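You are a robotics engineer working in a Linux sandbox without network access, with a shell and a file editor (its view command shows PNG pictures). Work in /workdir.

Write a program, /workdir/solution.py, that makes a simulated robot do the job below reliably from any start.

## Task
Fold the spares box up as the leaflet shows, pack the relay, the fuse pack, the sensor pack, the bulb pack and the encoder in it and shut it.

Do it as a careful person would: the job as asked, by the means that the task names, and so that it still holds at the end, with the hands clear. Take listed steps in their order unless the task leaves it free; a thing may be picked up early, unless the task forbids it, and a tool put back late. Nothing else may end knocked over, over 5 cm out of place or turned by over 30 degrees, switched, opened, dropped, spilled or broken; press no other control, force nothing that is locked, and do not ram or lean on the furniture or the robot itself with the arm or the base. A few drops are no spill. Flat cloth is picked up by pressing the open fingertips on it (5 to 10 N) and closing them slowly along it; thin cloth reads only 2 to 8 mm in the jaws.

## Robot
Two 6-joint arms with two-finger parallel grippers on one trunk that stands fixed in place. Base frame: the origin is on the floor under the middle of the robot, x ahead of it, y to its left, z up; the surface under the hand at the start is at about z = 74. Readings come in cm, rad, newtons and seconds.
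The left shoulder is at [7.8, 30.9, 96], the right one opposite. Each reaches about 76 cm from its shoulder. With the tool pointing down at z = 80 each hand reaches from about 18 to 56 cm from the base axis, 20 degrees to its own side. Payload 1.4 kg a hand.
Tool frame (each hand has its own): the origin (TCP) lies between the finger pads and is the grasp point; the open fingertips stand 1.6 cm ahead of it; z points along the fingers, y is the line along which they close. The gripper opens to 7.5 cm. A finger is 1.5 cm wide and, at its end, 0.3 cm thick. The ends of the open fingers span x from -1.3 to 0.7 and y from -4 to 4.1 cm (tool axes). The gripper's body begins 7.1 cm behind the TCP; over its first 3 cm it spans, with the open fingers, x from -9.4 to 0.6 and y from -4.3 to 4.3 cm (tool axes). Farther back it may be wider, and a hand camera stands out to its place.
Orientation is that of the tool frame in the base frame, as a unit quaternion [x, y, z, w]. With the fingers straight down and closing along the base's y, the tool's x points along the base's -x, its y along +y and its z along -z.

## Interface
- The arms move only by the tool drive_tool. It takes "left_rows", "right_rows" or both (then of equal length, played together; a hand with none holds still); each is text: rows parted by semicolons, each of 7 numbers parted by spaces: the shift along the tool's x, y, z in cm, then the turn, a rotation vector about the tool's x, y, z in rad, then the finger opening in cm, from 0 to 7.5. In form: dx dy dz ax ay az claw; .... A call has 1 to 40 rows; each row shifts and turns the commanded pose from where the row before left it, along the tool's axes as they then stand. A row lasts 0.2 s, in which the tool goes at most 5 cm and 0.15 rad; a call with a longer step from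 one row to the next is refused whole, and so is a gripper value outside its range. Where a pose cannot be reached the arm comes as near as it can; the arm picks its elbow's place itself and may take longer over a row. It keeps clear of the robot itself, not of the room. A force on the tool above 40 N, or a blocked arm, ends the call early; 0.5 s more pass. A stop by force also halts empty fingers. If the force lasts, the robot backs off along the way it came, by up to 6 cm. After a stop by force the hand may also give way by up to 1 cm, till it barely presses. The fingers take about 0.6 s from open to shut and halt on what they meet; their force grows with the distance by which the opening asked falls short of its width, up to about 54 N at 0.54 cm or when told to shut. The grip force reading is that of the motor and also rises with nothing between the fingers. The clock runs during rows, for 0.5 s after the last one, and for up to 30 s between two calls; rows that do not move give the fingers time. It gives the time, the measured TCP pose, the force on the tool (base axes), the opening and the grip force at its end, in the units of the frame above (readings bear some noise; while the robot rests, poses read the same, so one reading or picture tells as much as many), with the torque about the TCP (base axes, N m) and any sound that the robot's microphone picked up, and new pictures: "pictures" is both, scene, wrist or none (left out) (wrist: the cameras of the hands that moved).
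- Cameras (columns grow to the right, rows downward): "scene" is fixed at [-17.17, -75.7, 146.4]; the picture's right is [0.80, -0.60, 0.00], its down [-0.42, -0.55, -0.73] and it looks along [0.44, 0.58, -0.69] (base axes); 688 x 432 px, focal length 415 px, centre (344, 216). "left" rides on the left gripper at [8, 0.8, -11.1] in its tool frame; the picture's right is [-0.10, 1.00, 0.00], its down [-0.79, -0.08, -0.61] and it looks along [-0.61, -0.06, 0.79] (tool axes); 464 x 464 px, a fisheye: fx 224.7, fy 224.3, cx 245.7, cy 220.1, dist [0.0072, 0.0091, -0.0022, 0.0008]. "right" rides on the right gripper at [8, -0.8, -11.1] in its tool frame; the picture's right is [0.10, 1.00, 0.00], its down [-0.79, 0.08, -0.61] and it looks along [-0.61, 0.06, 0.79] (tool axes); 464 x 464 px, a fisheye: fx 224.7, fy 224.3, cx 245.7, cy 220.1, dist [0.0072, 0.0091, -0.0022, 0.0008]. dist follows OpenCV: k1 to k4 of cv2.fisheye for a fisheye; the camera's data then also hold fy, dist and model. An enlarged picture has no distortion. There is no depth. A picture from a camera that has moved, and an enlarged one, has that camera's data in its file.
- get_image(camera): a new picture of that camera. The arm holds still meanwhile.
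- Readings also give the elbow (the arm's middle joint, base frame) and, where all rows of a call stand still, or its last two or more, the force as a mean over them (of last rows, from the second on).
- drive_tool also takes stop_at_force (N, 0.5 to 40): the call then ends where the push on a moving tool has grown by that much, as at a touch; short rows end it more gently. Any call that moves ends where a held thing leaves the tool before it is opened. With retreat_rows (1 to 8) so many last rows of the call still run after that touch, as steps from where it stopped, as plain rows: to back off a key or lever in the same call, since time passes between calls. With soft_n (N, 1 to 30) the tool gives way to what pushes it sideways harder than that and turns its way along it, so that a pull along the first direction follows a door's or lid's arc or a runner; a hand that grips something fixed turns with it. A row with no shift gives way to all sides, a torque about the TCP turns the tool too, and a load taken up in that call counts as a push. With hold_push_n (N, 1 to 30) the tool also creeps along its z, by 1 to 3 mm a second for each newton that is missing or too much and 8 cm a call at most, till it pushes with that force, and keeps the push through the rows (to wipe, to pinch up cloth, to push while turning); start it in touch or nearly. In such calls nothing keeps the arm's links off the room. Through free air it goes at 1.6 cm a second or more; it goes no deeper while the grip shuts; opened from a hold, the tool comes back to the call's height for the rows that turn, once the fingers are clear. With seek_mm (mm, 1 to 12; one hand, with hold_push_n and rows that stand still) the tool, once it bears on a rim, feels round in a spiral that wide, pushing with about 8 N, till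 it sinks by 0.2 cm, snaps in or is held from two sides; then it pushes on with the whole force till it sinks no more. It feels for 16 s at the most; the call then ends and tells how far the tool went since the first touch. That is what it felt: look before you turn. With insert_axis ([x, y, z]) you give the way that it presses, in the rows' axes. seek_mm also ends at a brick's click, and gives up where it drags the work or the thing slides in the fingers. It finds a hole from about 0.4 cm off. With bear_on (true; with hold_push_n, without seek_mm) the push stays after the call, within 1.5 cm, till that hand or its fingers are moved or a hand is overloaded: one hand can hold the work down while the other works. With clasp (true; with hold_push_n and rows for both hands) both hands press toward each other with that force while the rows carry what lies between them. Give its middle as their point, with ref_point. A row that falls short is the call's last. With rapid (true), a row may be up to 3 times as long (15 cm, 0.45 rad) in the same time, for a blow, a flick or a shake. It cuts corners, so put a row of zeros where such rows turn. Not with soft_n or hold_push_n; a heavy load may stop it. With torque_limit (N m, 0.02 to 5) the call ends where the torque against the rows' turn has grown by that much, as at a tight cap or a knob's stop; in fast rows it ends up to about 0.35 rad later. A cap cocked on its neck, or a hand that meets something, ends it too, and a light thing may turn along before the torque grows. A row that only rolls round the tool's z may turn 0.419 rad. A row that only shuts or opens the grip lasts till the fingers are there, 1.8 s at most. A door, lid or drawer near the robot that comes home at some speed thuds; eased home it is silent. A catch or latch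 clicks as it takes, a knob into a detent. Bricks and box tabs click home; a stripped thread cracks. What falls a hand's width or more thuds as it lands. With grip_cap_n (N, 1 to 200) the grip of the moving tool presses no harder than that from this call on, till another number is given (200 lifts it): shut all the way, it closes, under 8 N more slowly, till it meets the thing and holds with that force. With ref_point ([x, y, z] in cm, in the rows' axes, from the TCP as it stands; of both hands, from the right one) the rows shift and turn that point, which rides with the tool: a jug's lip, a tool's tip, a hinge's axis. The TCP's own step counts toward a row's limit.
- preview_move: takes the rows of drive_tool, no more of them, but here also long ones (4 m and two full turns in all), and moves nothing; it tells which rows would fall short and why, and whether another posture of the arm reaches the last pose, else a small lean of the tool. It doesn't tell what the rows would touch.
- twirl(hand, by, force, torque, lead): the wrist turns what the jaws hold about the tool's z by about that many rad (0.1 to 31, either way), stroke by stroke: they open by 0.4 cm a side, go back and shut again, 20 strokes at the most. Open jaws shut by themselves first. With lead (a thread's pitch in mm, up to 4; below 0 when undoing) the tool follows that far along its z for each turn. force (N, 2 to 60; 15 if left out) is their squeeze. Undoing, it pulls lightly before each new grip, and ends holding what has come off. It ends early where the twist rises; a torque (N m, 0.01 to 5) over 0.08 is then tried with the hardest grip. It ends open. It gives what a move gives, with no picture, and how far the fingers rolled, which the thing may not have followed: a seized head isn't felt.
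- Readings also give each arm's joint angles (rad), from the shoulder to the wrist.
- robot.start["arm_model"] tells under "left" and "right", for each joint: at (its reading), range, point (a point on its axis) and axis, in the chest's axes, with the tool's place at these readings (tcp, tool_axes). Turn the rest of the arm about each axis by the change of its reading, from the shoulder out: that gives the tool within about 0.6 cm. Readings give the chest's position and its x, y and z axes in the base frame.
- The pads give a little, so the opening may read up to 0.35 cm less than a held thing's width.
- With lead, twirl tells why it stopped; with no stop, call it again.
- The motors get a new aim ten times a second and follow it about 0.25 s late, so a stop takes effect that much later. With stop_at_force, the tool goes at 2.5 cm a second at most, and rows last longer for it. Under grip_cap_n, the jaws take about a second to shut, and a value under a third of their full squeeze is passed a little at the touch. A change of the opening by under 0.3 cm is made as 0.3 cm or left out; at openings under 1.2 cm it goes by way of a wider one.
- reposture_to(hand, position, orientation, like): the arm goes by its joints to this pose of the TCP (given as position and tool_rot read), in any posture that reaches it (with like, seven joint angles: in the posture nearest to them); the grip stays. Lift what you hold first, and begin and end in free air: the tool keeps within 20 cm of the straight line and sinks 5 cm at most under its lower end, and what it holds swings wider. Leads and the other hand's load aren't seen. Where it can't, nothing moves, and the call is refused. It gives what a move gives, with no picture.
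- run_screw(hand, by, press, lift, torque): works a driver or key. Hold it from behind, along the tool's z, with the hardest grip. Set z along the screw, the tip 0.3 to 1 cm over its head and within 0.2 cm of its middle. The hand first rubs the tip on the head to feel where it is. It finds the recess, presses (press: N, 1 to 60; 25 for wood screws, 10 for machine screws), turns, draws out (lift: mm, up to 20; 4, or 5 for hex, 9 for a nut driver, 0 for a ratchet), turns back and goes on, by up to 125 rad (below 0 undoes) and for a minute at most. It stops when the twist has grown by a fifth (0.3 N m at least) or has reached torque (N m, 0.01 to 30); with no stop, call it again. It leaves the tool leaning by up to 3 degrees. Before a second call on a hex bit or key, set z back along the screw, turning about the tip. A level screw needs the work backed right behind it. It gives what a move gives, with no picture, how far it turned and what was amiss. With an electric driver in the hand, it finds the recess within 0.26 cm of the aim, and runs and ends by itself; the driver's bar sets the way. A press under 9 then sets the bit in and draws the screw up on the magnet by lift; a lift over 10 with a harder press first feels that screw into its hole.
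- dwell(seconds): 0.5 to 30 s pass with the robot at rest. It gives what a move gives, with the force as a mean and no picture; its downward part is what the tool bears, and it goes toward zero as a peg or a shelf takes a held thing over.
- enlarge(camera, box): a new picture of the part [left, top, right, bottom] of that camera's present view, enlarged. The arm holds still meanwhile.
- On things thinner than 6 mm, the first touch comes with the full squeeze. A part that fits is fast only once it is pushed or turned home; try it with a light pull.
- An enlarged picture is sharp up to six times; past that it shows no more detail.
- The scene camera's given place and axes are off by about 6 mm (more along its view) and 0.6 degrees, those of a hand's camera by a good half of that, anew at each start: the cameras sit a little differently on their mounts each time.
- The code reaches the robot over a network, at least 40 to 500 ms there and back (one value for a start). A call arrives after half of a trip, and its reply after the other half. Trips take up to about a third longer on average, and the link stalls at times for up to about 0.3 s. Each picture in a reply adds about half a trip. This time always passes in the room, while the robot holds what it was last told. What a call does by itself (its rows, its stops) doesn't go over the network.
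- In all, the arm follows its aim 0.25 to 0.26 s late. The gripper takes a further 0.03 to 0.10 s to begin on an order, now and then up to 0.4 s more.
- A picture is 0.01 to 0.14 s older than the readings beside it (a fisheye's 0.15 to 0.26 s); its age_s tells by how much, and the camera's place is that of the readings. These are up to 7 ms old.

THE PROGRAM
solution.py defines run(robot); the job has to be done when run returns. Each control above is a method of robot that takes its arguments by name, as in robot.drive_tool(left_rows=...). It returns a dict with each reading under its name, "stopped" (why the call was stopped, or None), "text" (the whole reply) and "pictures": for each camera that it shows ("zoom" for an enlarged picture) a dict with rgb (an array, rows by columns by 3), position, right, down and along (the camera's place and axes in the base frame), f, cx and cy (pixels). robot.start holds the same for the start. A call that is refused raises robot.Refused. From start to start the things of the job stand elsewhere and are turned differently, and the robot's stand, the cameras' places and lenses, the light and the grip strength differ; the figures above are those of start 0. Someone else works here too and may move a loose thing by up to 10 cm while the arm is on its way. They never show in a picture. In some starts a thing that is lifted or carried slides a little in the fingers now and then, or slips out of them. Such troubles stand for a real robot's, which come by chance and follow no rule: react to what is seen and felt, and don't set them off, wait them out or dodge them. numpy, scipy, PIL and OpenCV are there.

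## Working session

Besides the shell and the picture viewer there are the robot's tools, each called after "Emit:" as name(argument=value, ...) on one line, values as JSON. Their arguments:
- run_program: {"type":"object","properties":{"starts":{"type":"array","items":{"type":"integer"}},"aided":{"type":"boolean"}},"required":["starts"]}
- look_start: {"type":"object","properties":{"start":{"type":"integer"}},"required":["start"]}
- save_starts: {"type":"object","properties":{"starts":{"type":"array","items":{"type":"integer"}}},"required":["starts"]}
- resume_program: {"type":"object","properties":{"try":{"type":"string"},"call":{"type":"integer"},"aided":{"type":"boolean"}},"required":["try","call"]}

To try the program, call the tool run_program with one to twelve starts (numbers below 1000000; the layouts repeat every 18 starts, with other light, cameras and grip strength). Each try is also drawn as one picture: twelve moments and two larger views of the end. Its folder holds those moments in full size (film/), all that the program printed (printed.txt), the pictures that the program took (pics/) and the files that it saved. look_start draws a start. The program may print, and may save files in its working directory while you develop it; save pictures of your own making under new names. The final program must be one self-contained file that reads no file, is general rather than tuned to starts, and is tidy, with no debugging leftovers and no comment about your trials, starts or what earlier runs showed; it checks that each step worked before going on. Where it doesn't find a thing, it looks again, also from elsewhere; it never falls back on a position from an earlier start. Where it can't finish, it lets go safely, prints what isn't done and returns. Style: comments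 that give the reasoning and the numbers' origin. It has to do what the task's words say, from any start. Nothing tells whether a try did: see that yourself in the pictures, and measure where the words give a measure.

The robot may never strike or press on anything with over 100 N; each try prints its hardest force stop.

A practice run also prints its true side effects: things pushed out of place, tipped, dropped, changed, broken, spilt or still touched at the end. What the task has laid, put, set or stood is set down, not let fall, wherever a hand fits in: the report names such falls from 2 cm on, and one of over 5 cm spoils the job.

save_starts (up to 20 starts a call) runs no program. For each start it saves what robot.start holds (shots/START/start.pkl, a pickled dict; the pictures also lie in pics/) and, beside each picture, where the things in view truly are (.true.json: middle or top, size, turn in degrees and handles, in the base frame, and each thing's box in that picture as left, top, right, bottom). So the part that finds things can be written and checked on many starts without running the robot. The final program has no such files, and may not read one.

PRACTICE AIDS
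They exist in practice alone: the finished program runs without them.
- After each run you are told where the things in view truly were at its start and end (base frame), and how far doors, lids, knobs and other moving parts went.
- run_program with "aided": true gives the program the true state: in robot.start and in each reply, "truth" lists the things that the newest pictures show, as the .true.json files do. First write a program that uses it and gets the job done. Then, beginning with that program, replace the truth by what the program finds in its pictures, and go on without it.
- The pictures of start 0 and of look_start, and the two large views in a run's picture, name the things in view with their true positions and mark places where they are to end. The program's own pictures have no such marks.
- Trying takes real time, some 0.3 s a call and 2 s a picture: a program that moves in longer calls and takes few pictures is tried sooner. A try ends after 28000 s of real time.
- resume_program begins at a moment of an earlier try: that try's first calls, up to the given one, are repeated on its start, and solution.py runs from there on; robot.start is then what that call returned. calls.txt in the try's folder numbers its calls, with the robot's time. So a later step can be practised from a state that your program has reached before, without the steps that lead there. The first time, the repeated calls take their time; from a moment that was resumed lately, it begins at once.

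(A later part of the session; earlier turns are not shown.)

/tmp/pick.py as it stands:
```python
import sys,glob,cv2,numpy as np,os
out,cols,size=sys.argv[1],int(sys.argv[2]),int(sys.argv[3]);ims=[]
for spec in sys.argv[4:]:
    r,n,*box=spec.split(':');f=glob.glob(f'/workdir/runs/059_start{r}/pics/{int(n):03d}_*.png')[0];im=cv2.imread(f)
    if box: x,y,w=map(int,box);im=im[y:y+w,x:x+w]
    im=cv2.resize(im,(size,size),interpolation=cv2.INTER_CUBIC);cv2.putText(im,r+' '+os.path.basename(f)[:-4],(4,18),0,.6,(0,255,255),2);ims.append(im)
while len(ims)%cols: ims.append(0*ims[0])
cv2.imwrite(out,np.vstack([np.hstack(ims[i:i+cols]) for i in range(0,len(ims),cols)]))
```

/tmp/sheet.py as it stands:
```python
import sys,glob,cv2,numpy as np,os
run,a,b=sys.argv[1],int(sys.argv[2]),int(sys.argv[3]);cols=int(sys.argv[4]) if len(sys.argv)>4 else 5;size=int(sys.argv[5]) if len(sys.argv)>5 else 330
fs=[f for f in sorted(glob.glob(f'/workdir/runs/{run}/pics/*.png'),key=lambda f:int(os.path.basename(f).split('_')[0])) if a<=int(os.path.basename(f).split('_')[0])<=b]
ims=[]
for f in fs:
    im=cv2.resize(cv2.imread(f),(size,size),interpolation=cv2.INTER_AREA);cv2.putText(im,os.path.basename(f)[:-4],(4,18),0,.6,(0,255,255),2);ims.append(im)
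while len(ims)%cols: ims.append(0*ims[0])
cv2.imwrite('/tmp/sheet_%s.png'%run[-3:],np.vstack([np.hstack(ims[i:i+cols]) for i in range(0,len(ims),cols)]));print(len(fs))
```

```bash
cd /workdir; for r in runs/057_* runs/054_*; do echo == $r; grep -a -n -E "^\('Raise'|^\('Shut'|Trying again.*(lid|wing)" $r/log.txt | cut -c1-150; done | head -120; grep -a -A60 "^('Shut'" runs/057_start20/log.txt | cut -c1-210 | head -70
```

```text
== runs/057_start20
295:('Raise', 'flap', -2, 'right', -1, 30) ('Hold', 'right side', 'left', -4, 1, 12, 16.0, 2.9, np.int64(4), 0) cost 5.0
312:('Shut', 2.5, -42, 'right', -1, 15) ('Press', (-2.5, -7.82, 4.85), 'left', 30, -16, -45) cost 4.7
350:('Shut', 2.5, -42, 'right', -1, 15) ('Press', (-2.5, -7.82, 4.85), 'left', 30, -16, -45) cost 4.6
== runs/057_start26
245:('Raise', 'flap', -2, 'right', -1, 15) ('Hold', 'right side', 'left', -4, -1, 24, 16.0, 2.9, np.int64(4), 0) cost 3.4
258:('Shut', 0, -42, 'right', -1, 15) ('Press', (-2.5, -7.82, 4.85), 'left', 15, -32, -45) cost 4.6
287:('Shut', 0, -42, 'right', -1, 15) ('Press', (-2.5, -7.82, 4.85), 'left', 15, -32, -45) cost 4.5
== runs/057_start29
282:('Raise', 'right wing', -2, 'right', 1, 0) ('Hold', 'left side', 'left', -4, 1, -24, 16.0, 2.9, np.int64(4), 0) cost 3.1
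295:('Shut', 0, -42, 'right', -1, 30) ('Press', (-2.5, -7.82, 4.85), 'left', 15, -32, -45) cost 4.9
324:('Shut', 0, -42, 'right', -1, 30) ('Press', (-2.5, -7.82, 4.85), 'left', 15, -32, -45) cost 4.8
== runs/057_start31
== runs/057_start32
== runs/057_start36
287:('Raise', 'left wing', 2, 'right', 1, 0) ('Hold', 'right side', 'left', -4, -1, 12, 16.0, 2.9, np.int64(4), 0) cost 3.2
300:('Shut', -2.5, -42, 'right', -1, 30) ('Press', (2.5, -7.82, 4.85), 'left', 30, -16, -90) cost 5.9
336:('Shut', -2.5, -42, 'right', -1, 30) ('Press', (2.5, -7.82, 4.85), 'left', 30, -32, -45) cost 5.5
== runs/057_start40
== runs/057_start42
215:('Raise', 'right wing', -2, 'right', 1, 0) ('Hold', 'left side', 'left', -4, 1, -24, 16.0, 2.9, np.int64(4), 0) cost 3.3
228:('Shut', 2.5, -42, 'right', -1, 15) ('Press', (0, -7.82, 4.85), 'left', 15, -32, -45) cost 4.9
257:('Shut', 2.5, -42, 'right', -1, 15) ('Press', (0, -7.82, 4.85), 'left', 15, -32, -45) cost 4.6
== runs/057_start48
== runs/057_start51
258:('Raise', 'flap', 2, 'right', -1, 0) ('Hold', 'left side', 'left', -4, 1, -36, 16.0, 2.9, np.int64(4), 0) cost 4.1
271:('Shut', -2.5, -42, 'right', -1, 30) ('Press', (2.5, -7.82, 4.85), 'left', 30, -16, -90) cost 5.4
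307:('Shut', -2.5, -42, 'right', -1, 30) ('Press', (2.5, -7.82, 4.85), 'left', 30, -16, -90) cost 5.4
== runs/057_start59
268:('Raise', 'right wing', -2, 'right', 1, 0) ('Hold', 'left side', 'left', -4, 1, -24, 16.0, 2.9, np.int64(4), 0) cost 3.0
281:('Shut', 2.5, -42, 'right', -1, 15) ('Press', (0, -7.82, 4.85), 'left', 15, -32, -45) cost 4.8
313:('Shut', 2.5, -42, 'right', -1, 15) ('Press', (0, -7.82, 4.85), 'left', 15, -32, -45) cost 4.7
== runs/057_start63
246:('Raise', 'right wing', -2, 'right', 1, 0) ('Hold', 'left side', 'left', -4, 1, -24, 16.0, 2.9, np.int64(4), 0) cost 3.0
259:('Shut', 2.5, -42, 'right', -1, 15) ('Press', (0, -7.82, 4.85), 'left', 15, -32, -45) cost 4.8
299:('Shut', 2.5, -42, 'right', -1, 15) ('Press', (0, -7.82, 4.85), 'left', 15, -32, -45) cost 4.7
== runs/054_start19
240:('Raise', 'flap', 2, 'right', -1, 0) ('Hold', 'right side', 'left', -4, -1, 24, 16.0, 2.9, np.int64(4), 0) cost 3.1
251:('Shut', -2.5, -42, 'right', -1, 30) ('Press', (2.5, -7.82, 4.85), 'left', 30, -16, -90) cost 6.0
280:('Shut', -2.5, -42, 'right', -1, 30) ('Press', (2.5, -7.82, 4.85), 'left', 30, -16, -90) cost 5.8
== runs/054_start21
279:('Raise', 'flap', -2, 'right', -1, 15) ('Hold', 'left side', 'left', -4, 1, -36, 16.0, 2.9, np.int64(4), 0) cost 4.2
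290:('Shut', 0, -42, 'right', -1, 15) ('Press', (-2.5, -7.82, 4.85), 'left', 15, -32, -45) cost 4.6
319:('Shut', 0, -42, 'right', -1, 15) ('Press', (-2.5, -7.82, 4.85), 'left', 15, -32, -45) cost 4.4
== runs/054_start22
246:('Raise', 'right wing', -2, 'right', 1, 0) ('Hold', 'left side', 'left', -4, 1, -36, 16.0, 2.9, np.int64(4), 0) cost 4.5
257:('Shut', 2.5, -42, 'right', -1, 15) ('Press', (0, -7.82, 4.85), 'left', 15, -32, -45) cost 5.0
286:('Shut', 2.5, -42, 'right', -1, 15) ('Press', (0, -7.82, 4.85), 'left', 15, -32, -45) cost 4.9
== runs/054_start24
== runs/054_start25
228:('Raise', 'flap', -2, 'right', -1, 15) ('Hold', 'right side', 'left', -4, -1, 24, 16.0, 2.9, np.int64(4), 0) cost 3.4
239:('Shut', 0, -42, 'right', -1, 15) ('Press', (-2.5, -7.82, 4.85), 'left', 15, -32, -45) cost 4.9
271:('Shut', 0, -42, 'right', -1, 15) ('Press', (-2.5, -7.82, 4.85), 'left', 15, -32, -45) cost 4.8
== runs/054_start28
250:('Raise', 'right wing', -2, 'right', 1, 0) ('Hold', 'left side', 'left', -4, 1, -36, 16.0, 2.9, np.int64(4), 0) cost 4.9
261:('Shut', 2.5, -42, 'right', -1, 15) ('Press', (0, -7.82, 4.85), 'left', 15, -32, -45) cost 4.6
299:('Shut', 0, -42, 'right', -1, 15) ('Press', (-2.5, -7.82, 4.85), 'left', 15, -32, -45) cost 4.5
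== runs/054_start30
258:('Raise', 'right wing', -2, 'right', 1, -15) ('Hold', 'left side', 'left', -4, 1, -36, 16.0, 2.9, np.int64(4), 0) cost 4.8
269:('Shut', 2.5, -42, 'right', -1, 15) ('Press', (0, -7.82, 4.85), 'left', 15, -32, -45) cost 4.7
298:('Shut', 2.5, -42, 'right', -1, 15) ('Press', (0, -7.82, 4.85), 'left', 15, -32, -45) cost 4.5
== runs/054_start33
== runs/054_start34
221:('Raise', 'right wing', -2, 'right', 1, 0) ('Hold', 'left side', 'left', -4, 1, -36, 16.0, 2.9, np.int64(4), 0) cost 4.0
232:('Shut', -2.5, -42, 'right', -1, 30) ('Press', (2.5, -7.82, 4.85), 'left', 30, -32, -45) cost 5.3
261:('Shut', -2.5, -42, 'right', -1, 30) ('Press', (2.5, -7.82, 4.85), 'left', 30, -32, -45) cost 5.1
== runs/054_start35
208:('Raise', 'right wing', 2, 'right', 1, -30) ('Hold', 'right side', 'left', -4, 1, 36, 16.0, 2.9, np.int64(4), 0) cost 6.1
219:('Shut', 0, -42, 'right', -1, 30) ('Press', (-2.5, -7.82, 4.85), 'left', 15, -32, -45) cost 5.2
252:('Shut', 0, -42, 'right', -1, 30) ('Press', (-2.5, -7.82, 4.85), 'left', 15, -32, 0) cost 5.0
== runs/054_start41
223:('Raise', 'flap', -2, 'right', -1, 15) ('Hold', 'right side', 'left', -4, -1, 24, 16.0, 2.9, np.int64(4), 0) cost 3.7
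234:('Shut', 2.5, -42, 'right', -1, 15) ('Press', (0, -7.82, 4.85), 'left', 15, -32, -45) cost 4.7
270:('Shut', 2.5, -42, 'right', -1, 15) ('Press', (0, -7.82, 4.85), 'left', 15, -32, -45) cost 4.6
291:('Shut', 0, -42, 'right', -1, 30) ('Press', (2.5, -7.82, 4.85), 'left', 30, -32, -45) cost 6.0
311:('Shut', -2.5, -34, 'right', -1, 30) ('Press', (0, -7.82, 4.85), 'left', 30, -32, -45) cost 6.7
== runs/054_start45
196:('Raise', 'right wing', 2, 'right', -1, 0) ('Hold', 'left side', 'left', -4, 1, 0, 16.0, 2.9, np.int64(4), 0) cost 1.8
207:('Shut', 2.5, -42, 'right', -1, 30) ('Press', (0, -7.82, 4.85), 'left', 30, -16, -45) cost 5.1
243:('Shut', 2.5, -42, 'right', -1, 30) ('Press', (0, -7.82, 4.85), 'left', 30, -16, -45) cost 5.3
('Shut', 2.5, -42, 'right', -1, 15) ('Press', (-2.5, -7.82, 4.85), 'left', 30, -16, -45) cost 4.7
carry sensor pack ('Carry', 'left', 0, 15, 3) [39.29 51.9 ] -> [38.62 -7.07]
   seen off by [0.1  0.12] 8 at [39.4 51.9] -42 true (37.2, 52.3, 75.1, -45.0, 0, '')
   width 2.96 tip [0.11 0.25 0.32]
  look[778 1814s] l ok d [-0.26  0.22  0.08] -0.1 at [43.9 -9.7] 180 true (42.4, -9.2, 74.1, -179.0, 0) front=90/90 top=88/82 inner=91/97 back=16/17 lid=-0/-2? flap=80/79? Rside=90/89 Rfe=86/90 Rbe=86/87 Rwing=
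   put off by [-0.38  0.01] at [38.9 -7.7] 90 true (37.1, -6.3, 75.4, -89.0, 0, '')
carry fuse pack ('Carry', 'left', 0, 30, 3) [40.08 32.3 ] -> [43.89 -6.74]
   seen off by [ 0.12 -0.02] 2 at [40.  32.2] -136 true (38.2, 32.5, 74.9, -137.0, 0, '')
   width 2.95 tip [ 0.24 -0.25  0.24]
  look[792 1840s] l ok d [ 0.08  0.13 -0.03] -0.1 at [43.8 -9.8] 180 true (42.4, -9.2, 74.1, -179.0, 0) front=90/90 top=88/82 inner=91/97 back=15/17? lid=-0/-2? flap=80/79? Rside=89/89 Rfe=85/90 Rbe=86/87 Rwing
   put off by [0.37 0.53] at [43.3 -6.5] 90 true (41.8, -6.4, 75.2, 91.0, 0, '')
carry bulb pack ('Carry', 'left', 0, 30, 3) [56.63 24.98] -> [ 38.79 -14.31]
   seen off by [0.39 0.35] -2 at [57.1 24.7] -80 true (55.1, 25.4, 75.0, -80.0, 0, '')
   width 3.31 tip [-0.2   0.35  0.25]
  look[809 1867s] l ok d [-0.2  -0.2  -0.02] 0.3 at [44.  -9.6] -180 true (42.4, -9.2, 74.1, -179.0, 0) front=90/90 top=88/82 inner=91/97 back=16/17 lid=-0/-2? flap=80/79? Rside=89/89 Rfe=85/90 Rbe=86/87 Rwing=
   put off by [-0.64  0.28] at [ 38.7 -14.8] 96 true (37.1, -12.8, 75.3, -90.0, 0, '')
carry relay ('Carry', 'left', 0, 40, 3) [62.93 14.28] -> [48.99 -5.71]
   seen off by [0.12 0.02] -2 at [63.  14.2] -70 true (61.0, 15.3, 75.1, -69.0, 0, '')
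   width 2.77 tip [0.   0.21 0.23]
  look[827 1897s] l ok d [0.14 0.12 0.01] -0.2 at [43.9 -9.7] 180 true (42.4, -9.2, 74.1, -179.0, 0) front=90/90 top=88/82 inner=91/97 back=15/17 lid=-0/-2? flap=80/79? Rside=88/89 Rfe=84/90 Rbe=86/87? Rwing=88
   put off by [-0.09 -0.13] at [49.  -5.9] 90 true (46.9, -5.1, 75.4, -87.0, 0, '')
rake encoder ('Rake', 'left', 54, -16, 90) [76.06 13.97]
    at [76.9 14.3] 0 true (74.9, 15.0, 75.2, -122.0, 0, '')
   [841] STOP stopped in row 10 (left hand): the arm was blocked (hand on something outside); the commanded pose is now the measured one ([7.7, -1.1, -2.3], [0.3, 0.0, 0.3]) [8.1, -2.5, -1.5] [-0.4, -0.8, 0.9]
   [842] STOP stopped in row 9 (left hand): the arm was blocked (hand on something outside); the commanded pose is now the measured one ([8.1, -2.5, -1.5], [-0.4, -0.8, 0.9]) [7.8, -1.9, -1.9] [-0.1, -0.6, 0.4]
    at [68.5 14.7] 0 true (66.7, 15.8, 75.2, -121.0, 0, '')
carry encoder ('Carry', 'left', 0, 47, 3) [68.53 14.74] -> [40.  6.]
   seen off by [0.03 0.5 ] 0 at [68.6 15.2] 0 true (66.7, 15.8, 75.2, -121.0, 0, '')
   width 3.67 tip [-0.14 -0.07  0.34]
   put off by [-0.34 -0.09] at [40.3  5.8] 135 true (38.4, 6.6, 75.2, -151.0, 0, '')
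carry encoder ('Carry', 'right', 0, 0, 3) [40.31  5.83] -> [ 43.86 -14.74]
   seen off by [ 0.45 -0.17] 0 at [40.1  6.3] 135 true (38.4, 6.6, 75.2, -151.0, 0, '')
   width 3.69 tip [ 0.26 -0.09  0.29]
  look[875 1984s] r ok d [ 0.21 -0.1  -0.02] 0.7 at [43.7 -9.6] -179 true (42.3, -9.0, 74.1, -179.0, 0) front=90/90 top=88/82 inner=91/97 back=16/17 lid=-0/-2 flap=80/79? Rside=90/89 Rfe=84/90? Rbe=86/87 Rwing=
   put off by [-0.09 -0.81] at [ 42.9 -14.6] -89 true (41.8, -14.2, 75.5, -2.0, 0, '')
CK 882 s7 1992s
   cpu 22
===== shutting the lid
('Shut', 2.5, -42, 'right', -1, 15) ('Press', (-2.5, -7.82, 4.85), 'left', 30, -16, -45) cost 4.6
  look[886 2003s] l ok d [-0.18 -0.01 -0.03] -0.3 at [43.8 -9.6] -180 true (42.4, -9.0, 74.1, -179.0, 0) front=90/90 top=88/82 inner=91/97 back=16/17? lid=-0/-2 flap=80/79 Rside=89/89? Rfe=84/90 Rbe=86/87? Rwin
     holder at [-2.19 -7.82  4.8 ]
  look[890 2008s] r ok d [ 0.31 -0.28 -0.06] -0.1 at [43.5 -9.4] -180 true (42.4, -9.0, 74.1, -179.0, 0) front=90/91 top=87/82 inner=91/97 back=15/17? lid=-0/-2 flap=79/79 Rside=89/89? Rfe=84/91 Rbe=86/87? Rwin
     up: in [-6.26 -0.13 21.05] out [-0.86 -0.14 15.84] tilt -44.0 op 7.50 g0 F [ 3 -3  0]
   [896] taken
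  T[896 2018s]  (42.4, -9.1, 74.1, -179.0, 0) top=82 flap=79 inner=97 front=91 lid=10 Rwing=88 Rfe=91 Lside=89 Lwing=86
    goal 20 at 20 lag -0.4 off [ 0.48 -0.35 -0.27] fw -0.5 op 7.5 g0
    goal 38 at 38 lag -0.2 off [ 0.35 -0.08 -0.2 ] fw -0.7 op 7.5 g0
    goal 51 at 51 lag -0.2 off [ 0.12 -0.13 -0.15] fw -1.0 op 7.5 g1
  look[903 2030s] r ok d [-0.15 -0.22  0.04] 0.2 at [43.7 -9.1] -180 true (42.4, -9.1, 74.1, -179.0, 0) front=90/90 top=87/82 inner=91/97 back=90/17? lid=53/52 flap=81/79 Rside=89/89 Rfe=84/90 Rbe=90/87? Rwing=
    goal 60 at 60 lag -0.5 off [ 0.26 -0.16 -0.44] fw -0.6 op 7.5 g1
    goal 69 at 69 lag -0.3 off [ 0.24 -0.04 -0.31] fw -0.9 op 7.5 g1
  look[906 2034s] r ok d [ 0.05 -0.04  0.03] -0.1 at [43.6 -9.1] -180 true (42.4, -9.1, 74.1, -179.0, 0) front=92/90 top=87/82 inner=91/97 back=90/17? lid=72/71 flap=82/79 Rside=89/89 Rfe=84/90 Rbe=90/87? Rwing
  look[910 2039s] r ok d [-0.11  0.3  -0.01] -0.1 at [43.7 -9.4] -180 true (42.4, -9.1, 74.1, -179.0, 0) front=89/90 top=87/82 inner=91/97 back=91/17? lid=70/70 flap=82/79 Rside=90/89 Rfe=86/90 Rbe=90/87? Rwing
     tilted: in [-17.38  -0.05   6.18] out [-10.3   -0.05   8.65] tilt 19.2 op 7.50 g0 F [5 6 0]
   [914] taken
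  T[914 2043s]  (42.4, -9.1, 74.1, -179.0, 0) flap=79 top=82 inner=97 front=90 Rfe=90 lid=72 Rwing=88 Rside=89 Lwing=87
     pushed 4.0: in [-15.13  -0.08   7.09] out [-9.68 -0.08  8.93] tilt 18.7 op 5.75 g1 F [ 8 11  1]
   [916] taken
  T[916 2045s]  (42.4, -9.1, 74.1, -179.0, 0) flap=97 top=82 lid=72 inner=97 front=90 Rfe=90 Rwing=88 Rside=89 Lwing=87
     lowered: in [-14.9   -0.08   5.28] out [-10.87  -0.08   6.3 ] tilt 14.2 op 4.15 g3 F [1 2 4]
   [918] taken
  T[918 2047s]  (42.4, -9.1, 74.1, -179.0, 0) flap=109 top=82 inner=97 front=90 Rfe=90 lid=84 Rwing=88 Rside=89 Lwing=88
     pressed 2: in [-17.76  -0.29   6.49] out [-10.34  -0.35   5.39] tilt -8.3 op 7.50 g0 F [1 1 1]
   [921] taken
  T[921 2051s]  (42.1, -7.6, 74.1, 178.0, 0) top=82 flap=89 lid=91 inner=97 front=90 Rfe=90 Rwing=88 Rside=89 Rbe=91
     pressed 2: in [-17.78  -0.34   6.28] out [-10.37  -0.4    5.15] tilt -8.6 op 7.50 g0 F [2 2 3]
   [923] taken
  T[923 2052s]  (42.1, -7.6, 74.1, 178.0, 0) top=82 flap=88 lid=92 inner=97 front=90 Rfe=90 Rwing=88 Rside=89 Rbe=92
     pressed 7: in [-18.12  -0.38   6.14] out [-10.73  -0.4    4.9 ] tilt -9.5 op 7.50 g0 F [ 1 -1  6]
   [925] taken
```

```bash
cd /workdir; ls runs/059_start105/pics/*.png | xargs -n1 basename | sort -n | tr '\n' ' '; python3 /tmp/pick.py /tmp/p.png 3 560 105:909:60:40:260 105:932:150:0:300 105:938:100:0:300 105:947:80:20:330 105:959:190:0:280 105:1010:60:0:400
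```

```text
000_left.png 000_right.png 000_scene.png 001_scene.png 002_left.png 003_right.png 010_right.png 012_right.png 015_right.png 018_right.png 020_right.png 023_right.png 026_right.png 029_right.png 033_left.png 036_left.png 039_left.png 042_left.png 045_left.png 048_left.png 051_left.png 054_scene.png 061_right.png 075_right.png 088_right.png 101_right.png 104_right.png 119_right.png 122_right.png 132_right.png 135_right.png 147_right.png 159_right.png 161_right.png 170_right.png 173_right.png 175_right.png 182_left.png 186_right.png 202_right.png 205_right.png 221_right.png 223_right.png 239_right.png 241_right.png 252_right.png 257_right.png 261_left.png 276_right.png 278_right.png 283_right.png 286_left.png 300_right.png 304_left.png 307_right.png 323_right.png 326_right.png 337_right.png 342_left.png 346_right.png 363_right.png 366_left.png 378_left.png 390_left.png 395_right.png 401_left.png 418_left.png 421_right.png 429_right.png 449_right.png 455_left.png 492_left.png 497_left.png 500_right.png 507_left.png 529_left.png 532_left.png 542_left.png 545_right.png 557_right.png 568_right.png 570_right.png 581_right.png 594_right.png 604_right.png 606_right.png 615_right.png 618_right.png 629_right.png 640_right.png 649_right.png 651_right.png 660_right.png 662_right.png 664_right.png 666_right.png 670_left.png 675_right.png 691_right.png 693_right.png 701_right.png 709_right.png 711_right.png 720_right.png 727_right.png 729_right.png 736_right.png 738_right.png 740_right.png 748_right.png 750_right.png 752_right.png 759_right.png 761_right.png 763_right.png 771_right.png 773_right.png 775_right.png 782_right.png 784_right.png 786_right.png 793_right.png 795_right.png 797_right.png 804_right.png 806_right.png 808_right.png 815_right.png 817_right.png 819_right.png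 827_right.png 829_right.png 831_right.png 839_right.png 846_right.png 850_left.png 857_left.png 859_left.png 866_left.png 873_left.png 876_left.png 889_left.png 891_left.png 898_left.png 905_left.png 909_left.png 914_right.png 932_right.png 936_left.png 938_left.png 947_left.png 949_left.png 959_right.png 968_right.png 980_left.png 986_right.png 998_right.png 1006_right.png 1010_right.png 1028_left.png 
```

View /tmp/p.png

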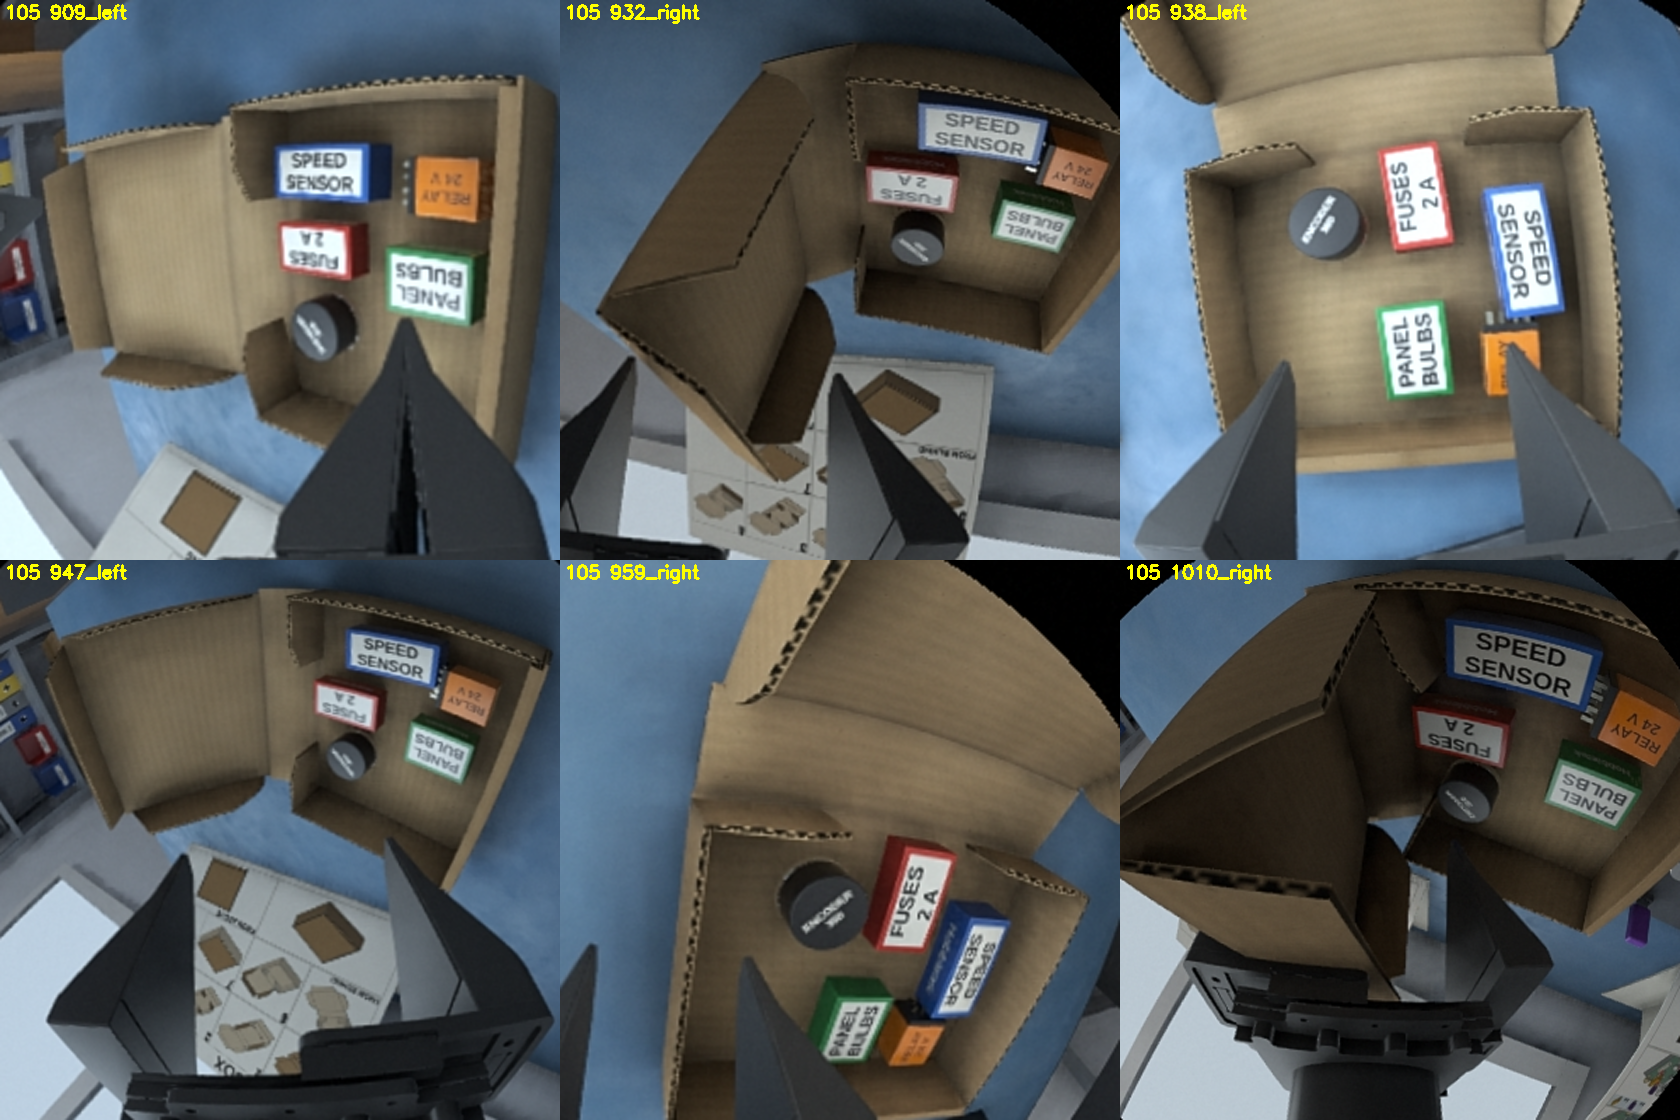

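```bash
cd /workdir; python3 /tmp/pick.py /tmp/p.png 4 440 105:662 105:664 105:666 105:670 105:675 105:691 105:693 105:709 105:720 105:729 105:738 105:740; python3 /tmp/sheet.py 059_start104 983 1200 6 290
```

```text
26
```

View /tmp/p.png

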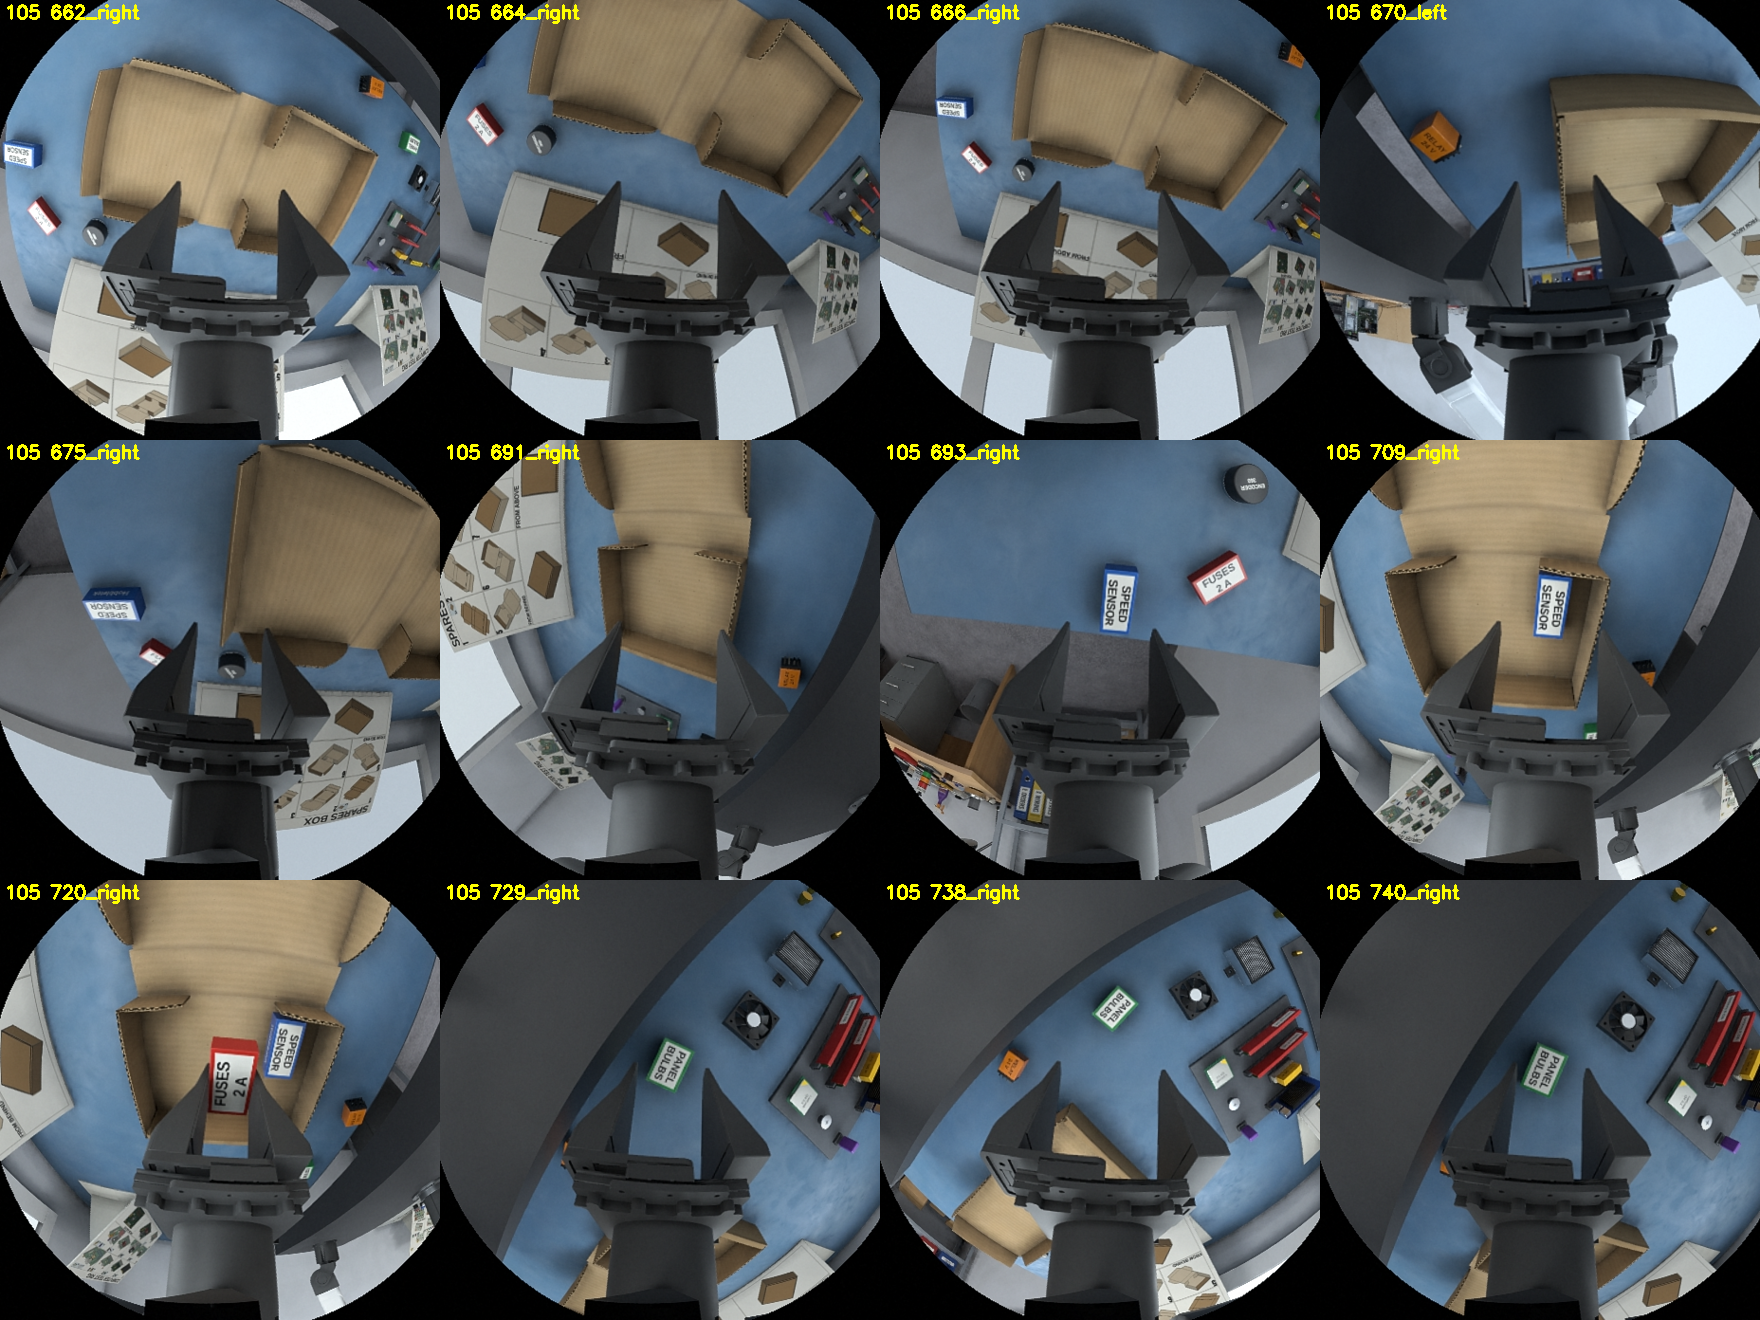

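View /tmp/sheet_104.png

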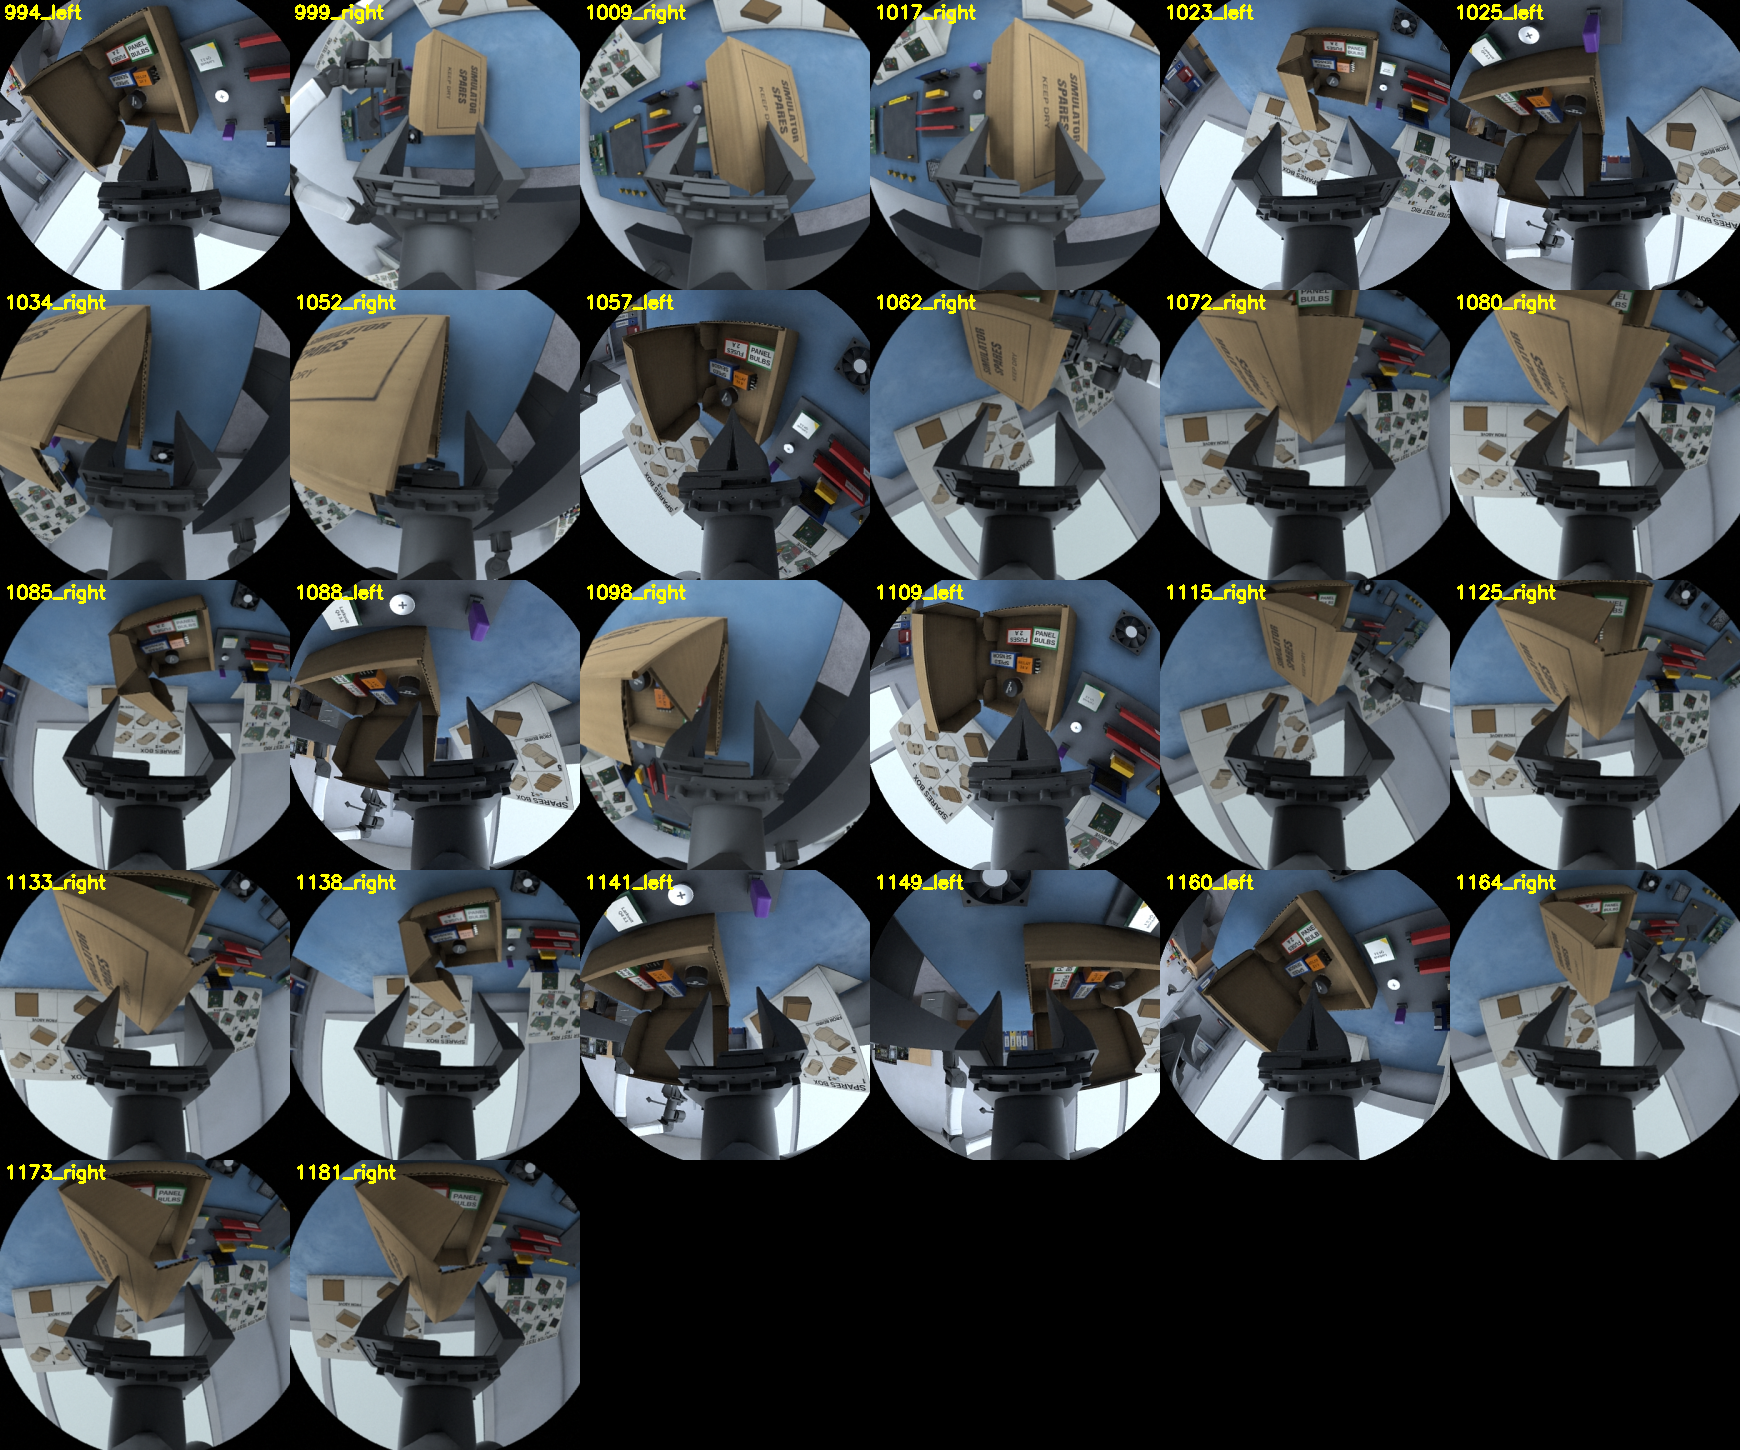

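```bash
cd /workdir; python3 /tmp/pick.py /tmp/p.png 4 440 104:898:90:0:270 104:915:40:0:330 104:918:30:0:330 104:922:70:0:300 104:941:130:0:290 104:947:130:10:280 104:951:50:10:290 104:1109:50:10:270 104:1125:100:0:270 104:1133:80:0:290 104:1173:80:0:290 104:1098:20:30:290
```

```text
(no output)
```

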